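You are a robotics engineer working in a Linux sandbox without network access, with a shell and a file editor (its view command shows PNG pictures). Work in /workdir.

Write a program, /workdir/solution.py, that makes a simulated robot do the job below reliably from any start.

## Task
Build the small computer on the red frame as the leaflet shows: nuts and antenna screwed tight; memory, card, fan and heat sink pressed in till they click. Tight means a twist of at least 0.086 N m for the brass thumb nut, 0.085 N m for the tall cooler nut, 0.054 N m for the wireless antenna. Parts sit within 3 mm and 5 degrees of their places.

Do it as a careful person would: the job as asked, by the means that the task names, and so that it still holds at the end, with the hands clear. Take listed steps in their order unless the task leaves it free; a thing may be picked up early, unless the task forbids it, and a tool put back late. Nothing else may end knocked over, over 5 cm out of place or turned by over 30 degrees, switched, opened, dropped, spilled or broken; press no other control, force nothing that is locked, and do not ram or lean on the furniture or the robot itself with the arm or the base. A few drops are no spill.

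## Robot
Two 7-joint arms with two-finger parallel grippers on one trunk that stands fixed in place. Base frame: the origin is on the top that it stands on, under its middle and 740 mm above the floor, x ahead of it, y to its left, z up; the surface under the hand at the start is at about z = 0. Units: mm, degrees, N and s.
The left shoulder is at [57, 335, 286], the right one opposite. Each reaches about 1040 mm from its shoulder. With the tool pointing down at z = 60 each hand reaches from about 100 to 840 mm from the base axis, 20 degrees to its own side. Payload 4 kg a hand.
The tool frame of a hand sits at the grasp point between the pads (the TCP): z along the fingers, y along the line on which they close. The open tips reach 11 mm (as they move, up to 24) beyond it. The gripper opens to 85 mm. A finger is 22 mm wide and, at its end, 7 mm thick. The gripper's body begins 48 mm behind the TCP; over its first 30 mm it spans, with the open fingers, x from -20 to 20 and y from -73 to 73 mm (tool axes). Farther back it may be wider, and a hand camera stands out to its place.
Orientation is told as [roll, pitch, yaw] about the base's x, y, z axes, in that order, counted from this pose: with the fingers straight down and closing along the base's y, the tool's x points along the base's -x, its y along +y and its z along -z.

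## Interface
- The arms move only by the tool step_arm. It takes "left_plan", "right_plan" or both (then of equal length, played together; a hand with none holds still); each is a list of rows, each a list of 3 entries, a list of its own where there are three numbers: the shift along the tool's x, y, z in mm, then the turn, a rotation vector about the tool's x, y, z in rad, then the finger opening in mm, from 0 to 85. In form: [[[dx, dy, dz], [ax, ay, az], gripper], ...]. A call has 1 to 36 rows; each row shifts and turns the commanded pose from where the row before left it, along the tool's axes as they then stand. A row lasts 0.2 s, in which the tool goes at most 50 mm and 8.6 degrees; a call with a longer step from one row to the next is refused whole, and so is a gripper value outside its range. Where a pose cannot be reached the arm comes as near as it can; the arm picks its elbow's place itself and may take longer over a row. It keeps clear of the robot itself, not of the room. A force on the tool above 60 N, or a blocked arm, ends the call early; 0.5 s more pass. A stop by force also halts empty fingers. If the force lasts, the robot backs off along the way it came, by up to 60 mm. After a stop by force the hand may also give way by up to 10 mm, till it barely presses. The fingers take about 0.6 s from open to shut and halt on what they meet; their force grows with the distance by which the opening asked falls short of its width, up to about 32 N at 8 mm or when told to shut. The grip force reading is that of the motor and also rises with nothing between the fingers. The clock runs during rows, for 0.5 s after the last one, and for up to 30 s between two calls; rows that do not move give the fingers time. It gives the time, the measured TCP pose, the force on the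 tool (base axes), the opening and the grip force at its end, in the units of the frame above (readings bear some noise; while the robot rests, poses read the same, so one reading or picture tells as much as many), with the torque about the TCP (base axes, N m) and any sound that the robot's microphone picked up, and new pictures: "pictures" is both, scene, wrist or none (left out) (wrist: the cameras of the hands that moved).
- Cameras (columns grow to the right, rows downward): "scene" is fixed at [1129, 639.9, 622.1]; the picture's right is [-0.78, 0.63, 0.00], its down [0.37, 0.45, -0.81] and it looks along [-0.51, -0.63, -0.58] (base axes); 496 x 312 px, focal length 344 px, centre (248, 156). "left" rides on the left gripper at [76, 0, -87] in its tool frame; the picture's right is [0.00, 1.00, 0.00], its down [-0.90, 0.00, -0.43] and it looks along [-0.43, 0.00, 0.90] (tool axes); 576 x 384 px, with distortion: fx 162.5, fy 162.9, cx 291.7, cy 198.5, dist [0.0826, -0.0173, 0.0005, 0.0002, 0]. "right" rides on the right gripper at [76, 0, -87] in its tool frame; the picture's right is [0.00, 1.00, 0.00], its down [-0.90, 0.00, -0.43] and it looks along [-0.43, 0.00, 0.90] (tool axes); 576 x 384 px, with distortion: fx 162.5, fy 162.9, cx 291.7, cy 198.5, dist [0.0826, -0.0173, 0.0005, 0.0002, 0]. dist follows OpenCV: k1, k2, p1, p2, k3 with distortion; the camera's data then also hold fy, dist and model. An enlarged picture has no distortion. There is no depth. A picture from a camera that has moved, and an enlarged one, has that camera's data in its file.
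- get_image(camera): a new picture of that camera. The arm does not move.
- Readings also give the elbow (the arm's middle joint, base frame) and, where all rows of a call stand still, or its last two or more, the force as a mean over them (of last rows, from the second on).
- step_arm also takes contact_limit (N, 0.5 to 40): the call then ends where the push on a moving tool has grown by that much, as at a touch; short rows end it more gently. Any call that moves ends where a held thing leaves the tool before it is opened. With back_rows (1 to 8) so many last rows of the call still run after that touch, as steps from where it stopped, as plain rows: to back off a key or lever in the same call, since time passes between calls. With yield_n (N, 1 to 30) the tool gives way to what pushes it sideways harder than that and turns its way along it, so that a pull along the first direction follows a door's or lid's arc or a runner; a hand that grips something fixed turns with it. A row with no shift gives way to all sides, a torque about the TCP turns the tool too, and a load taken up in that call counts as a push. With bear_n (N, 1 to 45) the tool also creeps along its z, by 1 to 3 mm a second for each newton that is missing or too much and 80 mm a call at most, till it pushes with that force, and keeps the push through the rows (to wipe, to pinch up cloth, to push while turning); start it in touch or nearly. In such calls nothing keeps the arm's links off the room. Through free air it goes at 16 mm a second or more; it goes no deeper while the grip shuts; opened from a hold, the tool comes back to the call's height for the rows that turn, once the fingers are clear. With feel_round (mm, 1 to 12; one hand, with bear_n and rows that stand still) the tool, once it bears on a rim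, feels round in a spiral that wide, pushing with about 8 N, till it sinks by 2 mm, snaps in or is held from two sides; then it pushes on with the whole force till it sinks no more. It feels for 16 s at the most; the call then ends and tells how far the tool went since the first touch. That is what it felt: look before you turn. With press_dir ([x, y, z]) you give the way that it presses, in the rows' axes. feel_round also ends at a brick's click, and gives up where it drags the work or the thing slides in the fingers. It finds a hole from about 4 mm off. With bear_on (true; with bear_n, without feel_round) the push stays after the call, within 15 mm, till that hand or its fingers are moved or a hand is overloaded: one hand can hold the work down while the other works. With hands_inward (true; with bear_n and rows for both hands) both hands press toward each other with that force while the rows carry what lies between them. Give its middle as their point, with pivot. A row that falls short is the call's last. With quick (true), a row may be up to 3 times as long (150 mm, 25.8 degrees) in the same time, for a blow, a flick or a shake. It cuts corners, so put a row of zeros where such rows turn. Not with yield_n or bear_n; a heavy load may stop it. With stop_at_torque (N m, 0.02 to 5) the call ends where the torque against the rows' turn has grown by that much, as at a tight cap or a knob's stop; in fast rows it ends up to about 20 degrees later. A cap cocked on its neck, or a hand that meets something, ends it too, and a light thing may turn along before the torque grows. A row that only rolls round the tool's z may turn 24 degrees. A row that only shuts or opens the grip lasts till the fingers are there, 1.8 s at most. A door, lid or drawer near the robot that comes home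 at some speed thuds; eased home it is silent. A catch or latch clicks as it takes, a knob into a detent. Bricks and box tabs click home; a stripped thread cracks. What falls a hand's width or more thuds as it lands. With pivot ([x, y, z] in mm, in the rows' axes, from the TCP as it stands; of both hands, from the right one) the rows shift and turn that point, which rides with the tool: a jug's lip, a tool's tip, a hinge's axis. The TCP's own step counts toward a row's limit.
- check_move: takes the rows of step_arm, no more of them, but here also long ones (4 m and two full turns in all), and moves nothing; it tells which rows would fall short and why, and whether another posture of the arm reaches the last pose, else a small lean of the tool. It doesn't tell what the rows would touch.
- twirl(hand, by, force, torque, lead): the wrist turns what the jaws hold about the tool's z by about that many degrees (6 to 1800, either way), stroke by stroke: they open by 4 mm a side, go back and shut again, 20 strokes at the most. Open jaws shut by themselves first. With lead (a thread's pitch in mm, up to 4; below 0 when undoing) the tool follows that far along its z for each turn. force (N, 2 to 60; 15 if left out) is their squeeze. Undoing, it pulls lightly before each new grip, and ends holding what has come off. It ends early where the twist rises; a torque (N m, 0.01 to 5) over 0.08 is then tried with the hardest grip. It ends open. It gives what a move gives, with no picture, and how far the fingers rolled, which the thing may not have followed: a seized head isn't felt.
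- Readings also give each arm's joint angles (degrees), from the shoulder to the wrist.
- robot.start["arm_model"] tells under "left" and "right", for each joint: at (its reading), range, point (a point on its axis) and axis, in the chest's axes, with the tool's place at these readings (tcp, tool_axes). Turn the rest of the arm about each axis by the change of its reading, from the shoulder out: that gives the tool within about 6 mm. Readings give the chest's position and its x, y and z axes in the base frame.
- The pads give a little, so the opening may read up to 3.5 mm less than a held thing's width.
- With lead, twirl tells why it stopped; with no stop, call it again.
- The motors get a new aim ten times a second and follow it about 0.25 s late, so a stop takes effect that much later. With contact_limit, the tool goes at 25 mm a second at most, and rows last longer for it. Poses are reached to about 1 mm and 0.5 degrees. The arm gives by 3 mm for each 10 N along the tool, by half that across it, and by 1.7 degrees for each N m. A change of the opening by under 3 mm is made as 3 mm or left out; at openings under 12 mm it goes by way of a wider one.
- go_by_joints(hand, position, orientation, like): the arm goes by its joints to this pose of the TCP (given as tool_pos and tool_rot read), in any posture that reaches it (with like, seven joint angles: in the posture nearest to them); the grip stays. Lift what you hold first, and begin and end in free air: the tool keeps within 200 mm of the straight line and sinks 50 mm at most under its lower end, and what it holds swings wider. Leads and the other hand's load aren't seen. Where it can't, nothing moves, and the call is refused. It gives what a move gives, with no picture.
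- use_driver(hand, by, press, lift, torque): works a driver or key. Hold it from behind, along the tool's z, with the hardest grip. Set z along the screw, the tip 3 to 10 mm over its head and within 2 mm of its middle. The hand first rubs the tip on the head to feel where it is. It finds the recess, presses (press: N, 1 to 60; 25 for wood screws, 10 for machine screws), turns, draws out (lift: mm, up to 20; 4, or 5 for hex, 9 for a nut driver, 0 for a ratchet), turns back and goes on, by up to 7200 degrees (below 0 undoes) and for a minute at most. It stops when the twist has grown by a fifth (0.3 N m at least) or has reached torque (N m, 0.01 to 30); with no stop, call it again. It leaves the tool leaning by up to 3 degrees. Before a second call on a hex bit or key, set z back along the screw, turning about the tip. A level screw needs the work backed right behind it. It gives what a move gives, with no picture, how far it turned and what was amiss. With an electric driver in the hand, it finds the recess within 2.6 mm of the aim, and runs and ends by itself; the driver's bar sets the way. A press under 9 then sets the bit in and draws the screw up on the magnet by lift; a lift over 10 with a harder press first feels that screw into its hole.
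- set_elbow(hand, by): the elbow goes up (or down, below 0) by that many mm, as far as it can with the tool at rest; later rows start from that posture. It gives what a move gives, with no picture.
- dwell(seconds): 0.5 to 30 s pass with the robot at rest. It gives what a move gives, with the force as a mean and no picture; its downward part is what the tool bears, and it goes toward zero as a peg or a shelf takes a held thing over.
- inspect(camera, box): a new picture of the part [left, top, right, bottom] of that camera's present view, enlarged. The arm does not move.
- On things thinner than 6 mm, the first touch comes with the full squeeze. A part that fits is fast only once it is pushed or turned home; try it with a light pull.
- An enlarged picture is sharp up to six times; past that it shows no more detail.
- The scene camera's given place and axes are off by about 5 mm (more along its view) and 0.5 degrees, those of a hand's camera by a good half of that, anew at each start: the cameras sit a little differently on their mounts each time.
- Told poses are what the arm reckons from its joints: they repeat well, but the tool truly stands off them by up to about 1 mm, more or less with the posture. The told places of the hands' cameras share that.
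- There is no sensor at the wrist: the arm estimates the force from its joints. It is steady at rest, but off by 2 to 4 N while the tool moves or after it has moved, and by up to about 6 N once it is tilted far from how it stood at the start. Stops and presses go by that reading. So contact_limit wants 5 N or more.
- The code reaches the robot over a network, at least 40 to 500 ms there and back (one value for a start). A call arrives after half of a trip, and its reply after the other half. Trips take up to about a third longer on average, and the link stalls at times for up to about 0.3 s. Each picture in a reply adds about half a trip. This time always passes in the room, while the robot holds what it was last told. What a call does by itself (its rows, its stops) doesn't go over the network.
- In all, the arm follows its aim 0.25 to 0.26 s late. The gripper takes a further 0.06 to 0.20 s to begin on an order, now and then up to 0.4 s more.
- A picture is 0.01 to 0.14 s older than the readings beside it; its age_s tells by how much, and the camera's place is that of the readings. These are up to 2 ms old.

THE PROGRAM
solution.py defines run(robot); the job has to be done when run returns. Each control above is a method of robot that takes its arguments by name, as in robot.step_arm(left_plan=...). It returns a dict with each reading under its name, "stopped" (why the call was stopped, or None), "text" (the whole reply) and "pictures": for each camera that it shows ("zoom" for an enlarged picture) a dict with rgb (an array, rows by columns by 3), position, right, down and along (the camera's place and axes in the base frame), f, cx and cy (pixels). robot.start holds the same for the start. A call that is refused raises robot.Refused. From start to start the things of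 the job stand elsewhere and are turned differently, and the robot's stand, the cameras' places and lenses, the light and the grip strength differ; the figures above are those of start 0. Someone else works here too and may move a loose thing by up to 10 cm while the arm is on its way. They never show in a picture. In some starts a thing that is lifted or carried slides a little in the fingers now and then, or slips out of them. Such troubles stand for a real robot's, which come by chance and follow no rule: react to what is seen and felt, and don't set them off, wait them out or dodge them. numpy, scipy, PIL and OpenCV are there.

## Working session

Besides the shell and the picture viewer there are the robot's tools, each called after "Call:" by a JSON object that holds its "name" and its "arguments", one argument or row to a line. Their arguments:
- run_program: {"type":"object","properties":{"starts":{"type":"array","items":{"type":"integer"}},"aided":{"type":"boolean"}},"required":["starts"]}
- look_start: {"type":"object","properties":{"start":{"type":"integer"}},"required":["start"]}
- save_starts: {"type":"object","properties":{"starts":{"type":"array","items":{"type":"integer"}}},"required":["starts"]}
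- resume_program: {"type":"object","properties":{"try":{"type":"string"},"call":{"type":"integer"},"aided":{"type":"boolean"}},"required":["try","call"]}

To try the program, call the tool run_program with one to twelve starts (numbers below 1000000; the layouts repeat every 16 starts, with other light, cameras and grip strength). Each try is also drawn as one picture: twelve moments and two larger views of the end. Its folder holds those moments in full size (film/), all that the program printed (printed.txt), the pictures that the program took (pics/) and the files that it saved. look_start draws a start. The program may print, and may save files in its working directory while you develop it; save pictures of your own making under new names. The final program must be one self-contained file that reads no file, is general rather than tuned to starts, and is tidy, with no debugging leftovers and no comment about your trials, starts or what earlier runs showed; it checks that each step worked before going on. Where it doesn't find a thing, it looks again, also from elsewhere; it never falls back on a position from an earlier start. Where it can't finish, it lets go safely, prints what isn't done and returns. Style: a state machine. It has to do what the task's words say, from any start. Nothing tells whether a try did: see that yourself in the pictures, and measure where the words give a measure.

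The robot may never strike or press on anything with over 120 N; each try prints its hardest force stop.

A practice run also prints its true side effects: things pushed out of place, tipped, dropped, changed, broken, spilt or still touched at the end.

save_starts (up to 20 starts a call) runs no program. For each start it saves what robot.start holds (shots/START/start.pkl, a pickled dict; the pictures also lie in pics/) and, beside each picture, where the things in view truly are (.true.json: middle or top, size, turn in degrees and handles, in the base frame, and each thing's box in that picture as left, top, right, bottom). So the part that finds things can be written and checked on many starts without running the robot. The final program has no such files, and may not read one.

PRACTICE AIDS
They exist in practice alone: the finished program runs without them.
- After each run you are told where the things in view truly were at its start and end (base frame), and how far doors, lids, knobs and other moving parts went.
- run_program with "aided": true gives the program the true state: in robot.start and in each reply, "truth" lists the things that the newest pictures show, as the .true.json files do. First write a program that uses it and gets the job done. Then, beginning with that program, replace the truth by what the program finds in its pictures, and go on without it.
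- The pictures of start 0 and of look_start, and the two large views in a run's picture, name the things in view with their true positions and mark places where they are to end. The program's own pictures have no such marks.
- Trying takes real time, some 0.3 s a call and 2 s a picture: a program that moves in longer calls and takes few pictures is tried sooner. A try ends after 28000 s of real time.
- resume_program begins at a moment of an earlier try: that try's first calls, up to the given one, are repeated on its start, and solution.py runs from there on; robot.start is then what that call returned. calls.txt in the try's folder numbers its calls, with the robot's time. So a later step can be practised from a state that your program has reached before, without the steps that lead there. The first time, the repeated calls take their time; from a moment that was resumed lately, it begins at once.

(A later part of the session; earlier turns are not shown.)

```bash
cd /workdir && wc -l src/*.py
```

```text
  277 src/a_geom.py
  288 src/b_shapes.py
  185 src/c_view.py
  259 src/d_tint.py
  217 src/e_arm.py
  174 src/f_kinds.py
  272 src/g_plan.py
   70 src/h_find.py
  204 src/i_scout.py
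 1946 total
```

```bash
cd /workdir && cat src/a_geom.py src/b_shapes.py
```

```text
"""Builds the small computer on the red frame, in the order of the leaflet."""
import itertools
import re
from dataclasses import dataclass, field
from functools import cached_property, lru_cache

import cv2
import numpy as np
from scipy.spatial.transform import Rotation

cv2.setNumThreads(1)

# --------------------------------------------------------------------------
# Geometry. Poses are 4 x 4 matrices; lengths are in mm, angles in degrees.
# --------------------------------------------------------------------------

X, Y, Z = np.eye(3)
DOWNWARD = np.diag([-1.0, 1.0, -1.0, 1.0])


def shift(x, y=None, z=None):
    pose = np.eye(4)
    pose[:3, 3] = x if y is None else (x, y, z)
    return pose


def turn(axis, degrees=1.0):
    pose = np.eye(4)
    pose[:3, :3] = cv2.Rodrigues(np.radians(degrees) * np.asarray(axis, float))[0]
    return pose


def inverse(pose):
    return np.linalg.inv(pose)


def carry(pose, points):
    """The points as one pose, or each of many, places them."""
    origin = pose[..., :3, 3]
    return np.asarray(points, float) @ pose[..., :3, :3].swapaxes(-1, -2) + (origin[..., None, :] if np.ndim(points) > 1 else origin)


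def dot(a, b):
    return (a * b).sum(-1)


def unit(vectors):
    vectors = np.asarray(vectors, float)
    return vectors / np.maximum(np.linalg.norm(vectors, axis=-1, keepdims=True), 1e-9)


def nudged(pose, step):
    """The pose shifted by step[:3] and turned about its own origin by step[3:], in base axes."""
    out = turn(step[3:6]) @ pose
    out[:3, 3] = pose[:3, 3] + step[:3]
    return out


def gap(start, end):
    """The step that takes one pose to another, as nudged() reads it."""
    spin = Rotation.from_matrix(end[:3, :3] @ start[:3, :3].T).as_rotvec(degrees=True)
    return np.concatenate([end[:3, 3] - start[:3, 3], spin])


def apart(a, b):
    """Distance and angle between two poses."""
    step = gap(a, b)
    return np.linalg.norm(step[:3]), np.linalg.norm(step[3:])


def angle_between(a, b):
    return np.degrees(np.arccos(np.clip(dot(unit(a), unit(b)), -1, 1)))


def angle_about(axis, a, b):
    """The turn about the axis that takes a to b, both being square to it."""
    return np.degrees(np.arctan2(dot(np.cross(a, b), axis), dot(a, b)))


def heading(vector):
    return np.degrees(np.arctan2(vector[1], vector[0]))


def wrapped(degrees):
    return (degrees + 180) % 360 - 180


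def axes_pose(origin, y_axis, z_axis):
    """The pose with this z axis and, as nearly as possible, this y axis."""
    z_axis = unit(z_axis)
    x_axis = unit(np.cross(y_axis, z_axis))
    pose = shift(origin)
    pose[:3, :3] = np.column_stack([x_axis, np.cross(z_axis, x_axis), z_axis])
    return pose


def raised(pose, height):
    return shift(0, 0, height) @ pose


def at_height(pose, z):
    return raised(pose, z - pose[2, 3])


def laid_level(pose):
    """The pose, tipped by as little as makes one of its axes upright."""
    axis = pose[:3, np.abs(pose[2, :3]).argmax()]
    axis = axis * np.sign(axis[2])
    return nudged(pose, np.r_[0, 0, 0, angle_between(axis, Z) * unit(np.cross(axis, Z))])


def box_corners(box):
    return np.array(list(itertools.product(*np.transpose(box))))


def skin(boxes, pitch):
    """Points on the faces of the boxes, no farther apart than the pitch."""
    points = []
    for low, high in boxes:
        grid = np.array(list(itertools.product(*(np.linspace(a, b, 1 + int(np.ceil((b - a) / pitch))) for a, b in zip(low, high)))))
        points.append(grid[((grid == low) | (grid == high)).any(1)])
    return np.vstack(points)


def within(points, boxes, margin=0.0):
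    """For each set of points, whether one of them lies in one of the boxes."""
    hit = np.zeros(points.shape[:-2], bool)
    for low, high in boxes:
        hit |= ((points > low - margin) & (points < high + margin)).all(-1).any(-1)
    return hit


def piercing(pose, boxes, points, eye, margin=0.2):
    """Which lines of sight from the points to the eye pass through one of the boxes (given in pose's frame)."""
    if not len(boxes) or not len(points):
        return np.zeros(len(points), bool)
    back = inverse(pose)
    start = carry(back, points)[:, None]
    way = carry(back, eye) - start
    way = np.where(np.abs(way) < 1e-9, 1e-9, way)
    a, b = (boxes[:, 0] + margin - start) / way, (boxes[:, 1] - margin - start) / way
    enter, leave = np.minimum(a, b).max(2), np.maximum(a, b).min(2)
    return ((enter < leave) & (leave > 0) & (enter < 1)).any(1)


class Shape:
    """A rigid thing as the cameras see it: edges to fit, solids that hide, and coloured surface spots."""

    def __init__(self, spacing=2.0):
        self.spacing = spacing
        self.points, self.tangents = np.zeros((0, 3)), np.zeros((0, 3))
        self.solids = np.zeros((0, 2, 3))
        self.rods = []
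        self.spots, self.tints = np.zeros((0, 3)), []

    def _edge(self, points, tangents):
        self.points = np.vstack([self.points, points])
        self.tangents = np.vstack([self.tangents, np.broadcast_to(tangents, points.shape)])

    def line(self, a, b):
        a, b = np.array(a, float), np.array(b, float)
        count = max(2, round(np.linalg.norm(b - a) / self.spacing))
        share = np.linspace(0, 1, count + 2)[1:-1, None]
        self._edge(a + share * (b - a), unit(b - a))

    def outline(self, corners):
        for a, b in zip(corners, corners[1:] + corners[:1]):
            self.line(a, b)

    def square(self, xs, ys, z):
        self.outline([(xs[0], ys[0], z), (xs[1], ys[0], z), (xs[1], ys[1], z), (xs[0], ys[1], z)])

    def ring(self, centre, radius, across=(X, Y)):
        count = max(14, round(2 * np.pi * radius / self.spacing))
        angles = np.linspace(0, 2 * np.pi, count, endpoint=False)[:, None]
        cos, sin = np.cos(angles), np.sin(angles)
        self._edge(centre + radius * (cos * across[0] + sin * across[1]), cos * across[1] - sin * across[0])

    def paint(self, tint, xs, ys, zs, pitch=None):
        """Spots of one colour on a grid over a flat patch."""
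        pitch = pitch or 2.5 * self.spacing
        grid = [np.linspace(lo, hi, 2 * max(1, round((hi - lo) / pitch)) + 1)[1::2] for lo, hi in (xs, ys, zs)]
        self.dab(tint, list(itertools.product(*grid)))

    def dab(self, tint, spots):
        self.spots = np.vstack([self.spots, spots])
        self.tints += [tint] * len(spots)

    def solid(self, xs, ys, zs):
        self.solids = np.vstack([self.solids, np.transpose([xs, ys, zs])[None]])

    def box(self, xs, ys, zs, tint=None, foot=True):
        self.solid(xs, ys, zs)
        self.square(xs, ys, zs[1])
        if foot:
            self.square(xs, ys, zs[0])
        if zs[1] - zs[0] > 5:
            for x, y in itertools.product(xs, ys):
                self.line((x, y, zs[0]), (x, y, zs[1]))
        for axis, end in itertools.product(range(3), range(2)) if tint else ():
            spans = [xs, ys, zs]
            spans[axis] = (spans[axis][end],) * 2
            self.paint(tint, *spans)

    def well(self, xs, ys, zs, inner_xs, inner_ys, tint=None):
        """Four walls round an opening."""
        for wall in (((xs[0], inner_xs[0]), ys), ((inner_xs[1], xs[1]), ys),
                     (xs, (ys[0], inner_ys[0])), (xs, (inner_ys[1], ys[1]))):
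            self.solid(*wall, zs)
            if tint:
                self.paint(tint, *wall, (zs[1], zs[1]))
        self.square(xs, ys, zs[1])
        self.square(xs, ys, zs[0])
        self.square(inner_xs, inner_ys, zs[1])

    def rod(self, x, y, zs, radius, tint=None, rims=(0, 1)):
        """A round bar along z."""
        self.rods.append((x, y, *zs, radius))
        for angle in np.radians([15, 35, 55, 75]):
            a, b = radius * np.cos(angle), radius * np.sin(angle)
            self.solid((x - a, x + a), (y - b, y + b), zs)
        for end in rims:
            self.ring(np.array([x, y, zs[end]]), radius)
        if tint:
            heights = np.linspace(*zs, 2 * max(1, round((zs[1] - zs[0]) / 5)) + 1)[1::2]
            for z in heights:
                self.dab(tint, np.add(circle(radius, z, 9), (x, y, 0)))

    def edges(self, eye):
        """Edge points and their directions, with the outlines that the rods show to this eye."""
        points, tangents = [self.points], [self.tangents]
        for x, y, low, high, radius in self.rods:
            offset = eye[:2] - (x, y)
            distance = np.linalg.norm(offset)
            if distance > 2 * radius:
                heights = np.linspace(low, high, max(3, round((high - low) / self.spacing)) + 2)[1:-1]
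                for side in (-1, 1):
                    angle = np.arctan2(offset[1], offset[0]) + side * np.arccos(radius / distance)
                    points.append([(x + radius * np.cos(angle), y + radius * np.sin(angle), z) for z in heights])
                    tangents.append(np.tile(Z, (len(heights), 1)))
        return np.vstack(points), np.vstack(tangents)

    @cached_property
    def bounds(self):
        return np.array([self.solids[:, 0].min(0), self.solids[:, 1].max(0)])

    @cached_property
    def middle(self):
        return self.bounds.mean(0)

    @cached_property
    def palette(self):
        return tuple(sorted(set(self.tints)))

    @cached_property
    def radius(self):
        return np.linalg.norm(self.bounds[1] - self.bounds[0]) / 2

    @cached_property
    def corners(self):
        return np.vstack([box_corners(box) for box in self.solids])

    def heights(self, pose):
        """The levels of its lowest and its highest point."""
        levels = carry(pose, self.corners)[:, 2]
        return levels.min(), levels.max()

    def rested(self, pose, level):
        return raised(pose, level - self.heights(pose)[0])


def span(middle, size):
    return middle - size / 2, middle + size / 2


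def circle(radius, z, count):
    return [(radius * np.cos(angle), radius * np.sin(angle), z) for angle in np.arange(count) * 2 * np.pi / count]


# --------------------------------------------------------------------------
# The things. Each shape has its origin at the middle of its foot, and the axes that it has in the finished computer.
# --------------------------------------------------------------------------

MAT_TOP = 6.0
PLATE_TOP = 14.0
BOARD_SEAT = 24.0
POSTS = ((-75, -75), (75, 75), (75, -75), (-77, 27))


def frame_shape():
    """The red frame; its origin is on the table, under the middle of the motherboard's place."""
    shape = Shape(3.0)
    shape.solid((-99, 99), (-94, 194), (MAT_TOP, PLATE_TOP))
    shape.square((-99.1, 99.1), (-94, 193.8), PLATE_TOP)
    shape.paint('red', (-99, 99), (-94, 194), (PLATE_TOP, PLATE_TOP), 12)
    for xs, ys in (((-108, -104), (-94, 194)), ((104, 108), (-94, 194)), ((-99, 99), (-103, -99)), ((-99, 99), (199, 203))):
        shape.paint('mat', xs, ys, (MAT_TOP, MAT_TOP), 8)
    shape.well(span(-40.1, 106.6), span(147.7, 61), (PLATE_TOP, 21.7), span(-40.1, 101), span(147.7, 55.2), 'black')
    for x in (41.9, 81.8):
        shape.well(span(x, 13.9), span(147.6, 76.6), (PLATE_TOP, 35.5), span(x, 8.4), span(147.6, 71.4), 'black')
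    shape.spacing = 1.0
    for index, (x, y) in enumerate(POSTS):
        shape.rod(x, y, (PLATE_TOP, BOARD_SEAT - 0.3), 3.25, rims=(1,))
        shape.rod(x, y, (BOARD_SEAT, 34.0 if index < 2 else 27.5), 2.0 if index < 2 else 1.8, rims=(1,))
    return shape


def board_shape():
    shape, top = Shape(2.0), 1.6
    shape.solid((-85, 85), (-85, 85), (0, top))
    shape.square((-85.1, 85.1), (-85.1, 85.1), top)
    for xs, ys in (((-84, -52), (-60, 38)), ((2, 84), (-24, 38)), ((-70, 52), (52, 64)), ((52, 84), (-68, -56))):
        shape.paint('green', xs, ys, (top, top), 8)
    for y in (45.9, 69.9):
        shape.well(span(-12.9, 139.1), span(y, 9.0), (top, 8.3), span(-12.9, 130.5), span(y, 2.2), 'pale')
    shape.well(span(62, 9), span(-10, 93), (top, 9.0), span(62, 4.2), span(-10, 87.8), 'black')
    for side in (-1, 1):
        shape.solid(span(36.2 + 13 * side, 2.6), span(-40, 28.6), (top, 5.0))
        shape.solid(span(36.2, 28.6), span(-40 + 13 * side, 2.6), (top, 5.0))
    shape.square(span(36.2, 12.3), span(-40, 12.3), 2.6)
    shape.box(span(-2.5, 74), span(-74, 21.2), (top, 31.4))
    shape.solid(span(-25, 46.8), span(-5, 46.8), (top, 4.7))
    shape.square(span(-25, 46.8), span(-5, 46.8), top)
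    shape.square(span(-25, 38.3), span(-5, 38.3), 4.8)
    for side in (-1, 1):
        shape.solid(span(-25, 46.8), span(-5 + 22 * side, 2.8), (top, 7.3))
        shape.line((-48.4, -5 + 23.4 * side, 7.3), (-1.6, -5 + 23.4 * side, 7.3))
    shape.spacing = 1.2
    for x, y in POSTS:
        shape.ring(np.array([x, y, top]), 5.2)
        shape.ring(np.array([x, y, top]), 2.5)
    for x in (-65, 15):
        shape.rod(x, -5, (top, 9.2), 3.1, rims=(1,))
        shape.rod(x, -5, (9.2, 23.4), 2.0, rims=(1,))
        shape.solid(span(x, 2), span(-5, 2), (23, 26))
    for index in range(7):
        shape.rod(-55.7 + 9.93 * index, -50, (top, 8.7), 2.45, rims=(1,))
    shape.rod(-30.3, -74.6, (31.4, 36.5), 2.95)
    return shape


def thumb_nut_shape():
    shape = Shape(1.0)
    shape.rod(0, 0, (0, 4), 4.5, rims=(0,))
    shape.rod(0, 0, (4, 16), 7.4, 'olive')
    for z, radius in ((0, 3.4), (16, 4.0), (16, 6.0)):
        shape.dab('brass', circle(radius, z, 8))
    for z in (0, 16):
        shape.ring(z * Z, 2.25)
        shape.dab('black', circle(0.7, z, 4))
    shape.dab('olive', circle(4.5, 2, 9))
    return shape


def tall_nut_shape():
    shape = Shape(1.0)
    shape.rod(0, 0, (0, 20.3), 5.5, rims=(0,))
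    shape.rod(0, 0, (20.3, 35.6), 7.0, rims=(0,))
    shape.ring(36.5 * Z, 6.5)
    shape.solid((-4.5, 4.5), (-4.5, 4.5), (30, 36.5))
    for radius in (1.5, 3.2, 4.8):
        shape.dab('steel', circle(radius, 36.5, 8))
    return shape


def antenna_shape():
    shape = Shape(1.2)
    shape.rod(0, 0, (0, 9.3), 6.05)
    shape.rod(0, 0, (9.3, 31.3), 6.05, 'black', rims=(1,))
    shape.rod(0, 0, (31.3, 54.5), 4.6, 'black', rims=(1,))
    shape.solid((-2, 2), (-2, 2), (54, 58))
    shape.dab('black', circle(1.5, 58, 6))
    return shape


def processor_shape():
    shape = Shape(1.2)
    for half, cut, low, high, edges in ((20.05, 6.3, 0, 1.4, (0.7,)), (17.6, 5.6, 1.4, 6, (6,))):
        shape.solid((-half, half), (cut - half, half), (low, high))
        shape.solid((-half, half - cut), (-half, half), (low, high))
        for z in edges:
            reach = half + 0.01
            shape.outline([(-reach, -reach, z), (reach - cut, -reach, z), (reach, cut - reach, z), (reach, reach, z), (-reach, reach, z)])
    shape.paint('steel', (-16, 16), (-4, 16), (6, 6), 7)
    shape.paint('steel', (-16, 2), (-16, -4), (6, 6), 7)
    shape.dab('brass', [(12.3 + along + inward, -12.3 + along - inward, 6) for along in (-2, -1, 0, 1, 2) for inward in (0, -0.8)])
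    for along in (-12, -6, 0, 6, 12):
        shape.dab('green', [(along, 19, 1.4), (along, -19, 1.4), (19, along, 1.4), (-19, along, 1.4)])
    return shape


def heat_sink_shape():
    shape = Shape(1.2)
    shape.solid((-11, 11), (-11, 11), (0, 17))
    shape.square((-11, 11), (-11, 11), 0)
    for y in np.linspace(-10.45, 10.45, 7):
        shape.square((-11, 11), span(y, 1.1), 17)
    for side in (-1, 1):
        for x in (-11, 11):
            shape.line((x, 11 * side, 0), (x, 11 * side, 17))
        shape.paint('blue', (-11, 11), (11 * side,) * 2, (0, 17))
        shape.paint('blue', (11 * side,) * 2, (-11, 11), (0, 17))
    for z in (0, 17):
        shape.paint('blue', (-11, 11), (-11, 11), (z, z))
    return shape


def cooler_shape():
    shape = Shape(1.5)
    shape.box((-26.9, 26.9), (-27, 27), (0, 26), foot=False)
    shape.square(span(0, 50.2), span(0, 50.2), 26)
    shape.paint('copper', (-23, 23), (-23, 23), (26, 26), 6)
    for side in (-1, 1):
        xs = sorted((26.9 * side, 46.7 * side))
        shape.box(xs, (-8.8, 8.8), (0, 3.0), foot=False)
        shape.ring(np.array([40 * side, 0, 3.0]), 2.8)
        shape.dab('pale', [(x * side, y, 3.0) for x in (32, 38, 44) for y in (-6, 6)])
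        shape.paint('black', (-25, 25), (27 * side,) * 2, (6, 24), 9)
    return shape


def fan_shape():
    shape = Shape(1.5)
    shape.box((-25, 25), (-25, 25), (0, 15))
    shape.ring(15 * Z, 23.4)
    for radius in (5, 12, 17):
        shape.dab('black', circle(radius, 15, 12))
    for x, y in itertools.product((-1, 1), repeat=2):
        shape.dab('pale', [(a * x, b * y, 15) for a, b in ((22, 22), (19, 19), (22.5, 15), (15, 22.5), (22, 19), (19, 22))])
    return shape


def memory_shape():
    shape = Shape(2.0)
    shape.box((-66.5, 66.5), (-3.1, 3.1), (6, 37.2))
    shape.solid((-64, 64), (-0.7, 0.7), (0, 6))
    shape.line((54.4, -3, 37.2), (54.4, 3, 37.2))
    shape.paint('purple', (-65, 52), (0, 0), (37.2, 37.2), 3)
    shape.paint('orange', (56, 65), (-1, 1), (37.2, 37.2), 1.2)
    for y in (-3.1, 3.1):
        shape.paint('purple', (-65, -32), (y, y), (14, 34), 9)
        shape.paint('purple', (32, 52), (y, y), (14, 34), 9)
        shape.paint('orange', (57, 64), (y, y), (33, 36), 1.5)
    return shape


def card_shape():
    shape = Shape(2.0)
    shape.box((-8, -4), (-67.8, 67.8), (7.3, 64), 'black')
    shape.box((-4, 8), (-66.5, 66.5), (8, 60.7))
    shape.paint('pale', (0, 6), (-64, 64), (60.7, 60.7), 3)
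    for y in (-33, 33):
        shape.ring(np.array([8, y, 34.5]), 21.5, (Y, Z))
        shape.paint('black', (8, 8), span(y, 26), span(34.5, 26), 7)
    for y in (-61, 0, 61):
        shape.paint('pale', (8, 8), span(y, 6), (12, 56), 5)
    shape.solid((-5.8, -4.2), (-41.5, 41.5), (0, 7.3))
    shape.outline([(-5.81, -41.5, 7), (-5.81, -41.5, 0), (-5.81, 41.5, 0), (-5.81, 41.5, 7)])
    for x in (-5.8, -4.2):
        shape.paint('brass', (x, x), (-26, 40), (1, 3), 1.5)
    return shape


def drive_shape():
    shape = Shape(2.5)
    shape.box((-3.3, 3.3), (-34.7, 34.7), (0, 99.8))
    shape.paint('teal', (-1.5, 1.5), (-33, 33), (99.8, 99.8), 2)
    for side in (-1, 1):
        shape.paint('teal', (0, 0), (34.7 * side,) * 2, (20, 98), 4)
        shape.paint('teal', (3.3 * side,) * 2, (-33, 33), (4, 26), 8)
        shape.paint('grey', (3.3 * side,) * 2, (-26, 26), (40, 56), 8)
    return shape


def supply_shape():
    shape = Shape(2.0)
    shape.box((-49.6, 49.6), (-26.6, 26.6), (0, 39.6))
    for side in (-1, 1):
        shape.paint('pale', (-48, 48), span(23.5 * side, 2), (39.6, 39.6), 4)
        shape.paint('pale', span(46 * side, 2), (-22, 22), (39.6, 39.6), 4)
    shape.paint('grey', (-38, 38), (-17, 17), (39.6, 39.6), 8)
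    return shape


def holder_shape(length, width, height, floor=0.0):
    shape = Shape(2.0)
    shape.box(span(0, length), span(0, width), (floor, floor + height), 'pale')
    return shape


def mat_shape():
    shape, xs, ys = Shape(8.0), span(0, 320), span(0, 840)
    shape.solid(xs, ys, (0, MAT_TOP))
    shape.square(xs, ys, MAT_TOP)
    for side in (-1, 1):
        shape.paint('mat', span(156 * side, 2), ys, (MAT_TOP, MAT_TOP))
        shape.paint('mat', xs, span(416 * side, 2), (MAT_TOP, MAT_TOP))
    return shape


def leaflet_shapes():
    """The leaflet's lower margin, by which it is found, and the whole leaning sheet."""
    margin, sheet, slope = Shape(5.0), Shape(), np.array([-0.5, 0, 0.866])
    margin.solid((-12, 0), (-210, 210), (-1, 0))
    margin.line((0, -210, 0), (0, 210, 0))
    margin.paint('pale', (-5, -5), (-208, 208), (0, 0), 8)
    for y in (-210, 210):
        for _ in range(4):
            margin.line((0, y, 0), (0, y, 0) + 40 * slope)
    for along in np.arange(9, 298, 9):
        sheet.solid((-150, (along - 9) * slope[0]), (-210, 210), ((along - 9) * slope[2], along * slope[2]))
    return margin, sheet


def pads_shape(opening):
    """The outlines of the finger pads, in the tool's frame."""
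    shape, tip = Shape(1.0), tip_reach(opening)
    for side in (-1, 1):
        inner, grey, outer = (side * (opening / 2 + depth) for depth in (0.2, 1.7, 6.8))
        shape.line((11, grey, tip - 36), (11, grey, tip - 7))
        shape.line((11, outer, tip - 36), (11, outer, tip - 7))
        shape.line((11, grey, tip - 37.5), (11, outer, tip - 37.5))
        shape.line((9.7, grey, tip - 1.65), (9.7, outer, tip - 1.65))
        shape.line((6, inner, tip), (-6, inner, tip))
        shape.line((-11, inner, tip - 7), (-11, inner, tip - 26))
    return shape


def tip_reach(opening):
    """How far the finger tips stand beyond the TCP."""
    return np.sqrt(57.15 ** 2 - (opening / 2 - 4.9) ** 2) - 31.6


def finger_solids(opening, squeezed=None):
    """Boxes round the fingers and round their links, in the tool's frame, over the way from opening to squeezed."""
    squeezed = opening if squeezed is None else squeezed
    tip, inner, half = tip_reach(squeezed), squeezed / 2, opening / 2
    fingers = (((-11, 11), (inner, half + 7), (tip - 38, tip)),
               ((-8, 8), (half + 6, half + 11), (tip - 14, tip - 5)),
               ((-8, 8), (half + 6, half + 14), (tip - 38, tip - 14)))
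    links = (((-14, 14), (half + 3, half + 24), (tip - 55, tip - 33)),
             ((-20, 20), (max(half - 20, 3), max(half + 28, 55)), (-70, tip - 48)))
    return [np.array([[(xs[0], low, zs[0]), (xs[1], high, zs[1])] for xs, ys, zs in group for low, high in (ys, (-ys[1], -ys[0]))])
            for group in (fingers, links)]


PALM = np.array([[(-21, -58, -100), (21, 58, -48)], [(-33, -26, -100), (33, 26, -62)],
                 [(-57, -16, -116), (-33, 16, -86)], [(60, -13, -120), (100, 13, -82)]], float)
CUFF = np.array([[(-43, -25, -350), (43, 25, -84)], [(-25, -43, -350), (25, 43, -84)], [(38, -47, -168), (80, 47, -118)]], float)


def hand_solids(opening):
    return np.vstack([*finger_solids(opening), PALM, CUFF])


@lru_cache(None)
def hand_skin(opening, squeezed):
    """Points on the hand, in groups, each with how far a thing between its points may be from the nearest."""
    fingers, links = finger_solids(opening, squeezed)
    return (skin(fingers, 4.5), 1.2), (skin(np.vstack([links, PALM]), 13), 6.0), (skin(CUFF, 32), 14.0)


FRAME, BOARD, MAT = frame_shape(), board_shape(), mat_shape()
LEAFLET_MARGIN, LEAFLET = leaflet_shapes()
CARD_HOLDER = holder_shape(30.5, 114, 7.3)
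```

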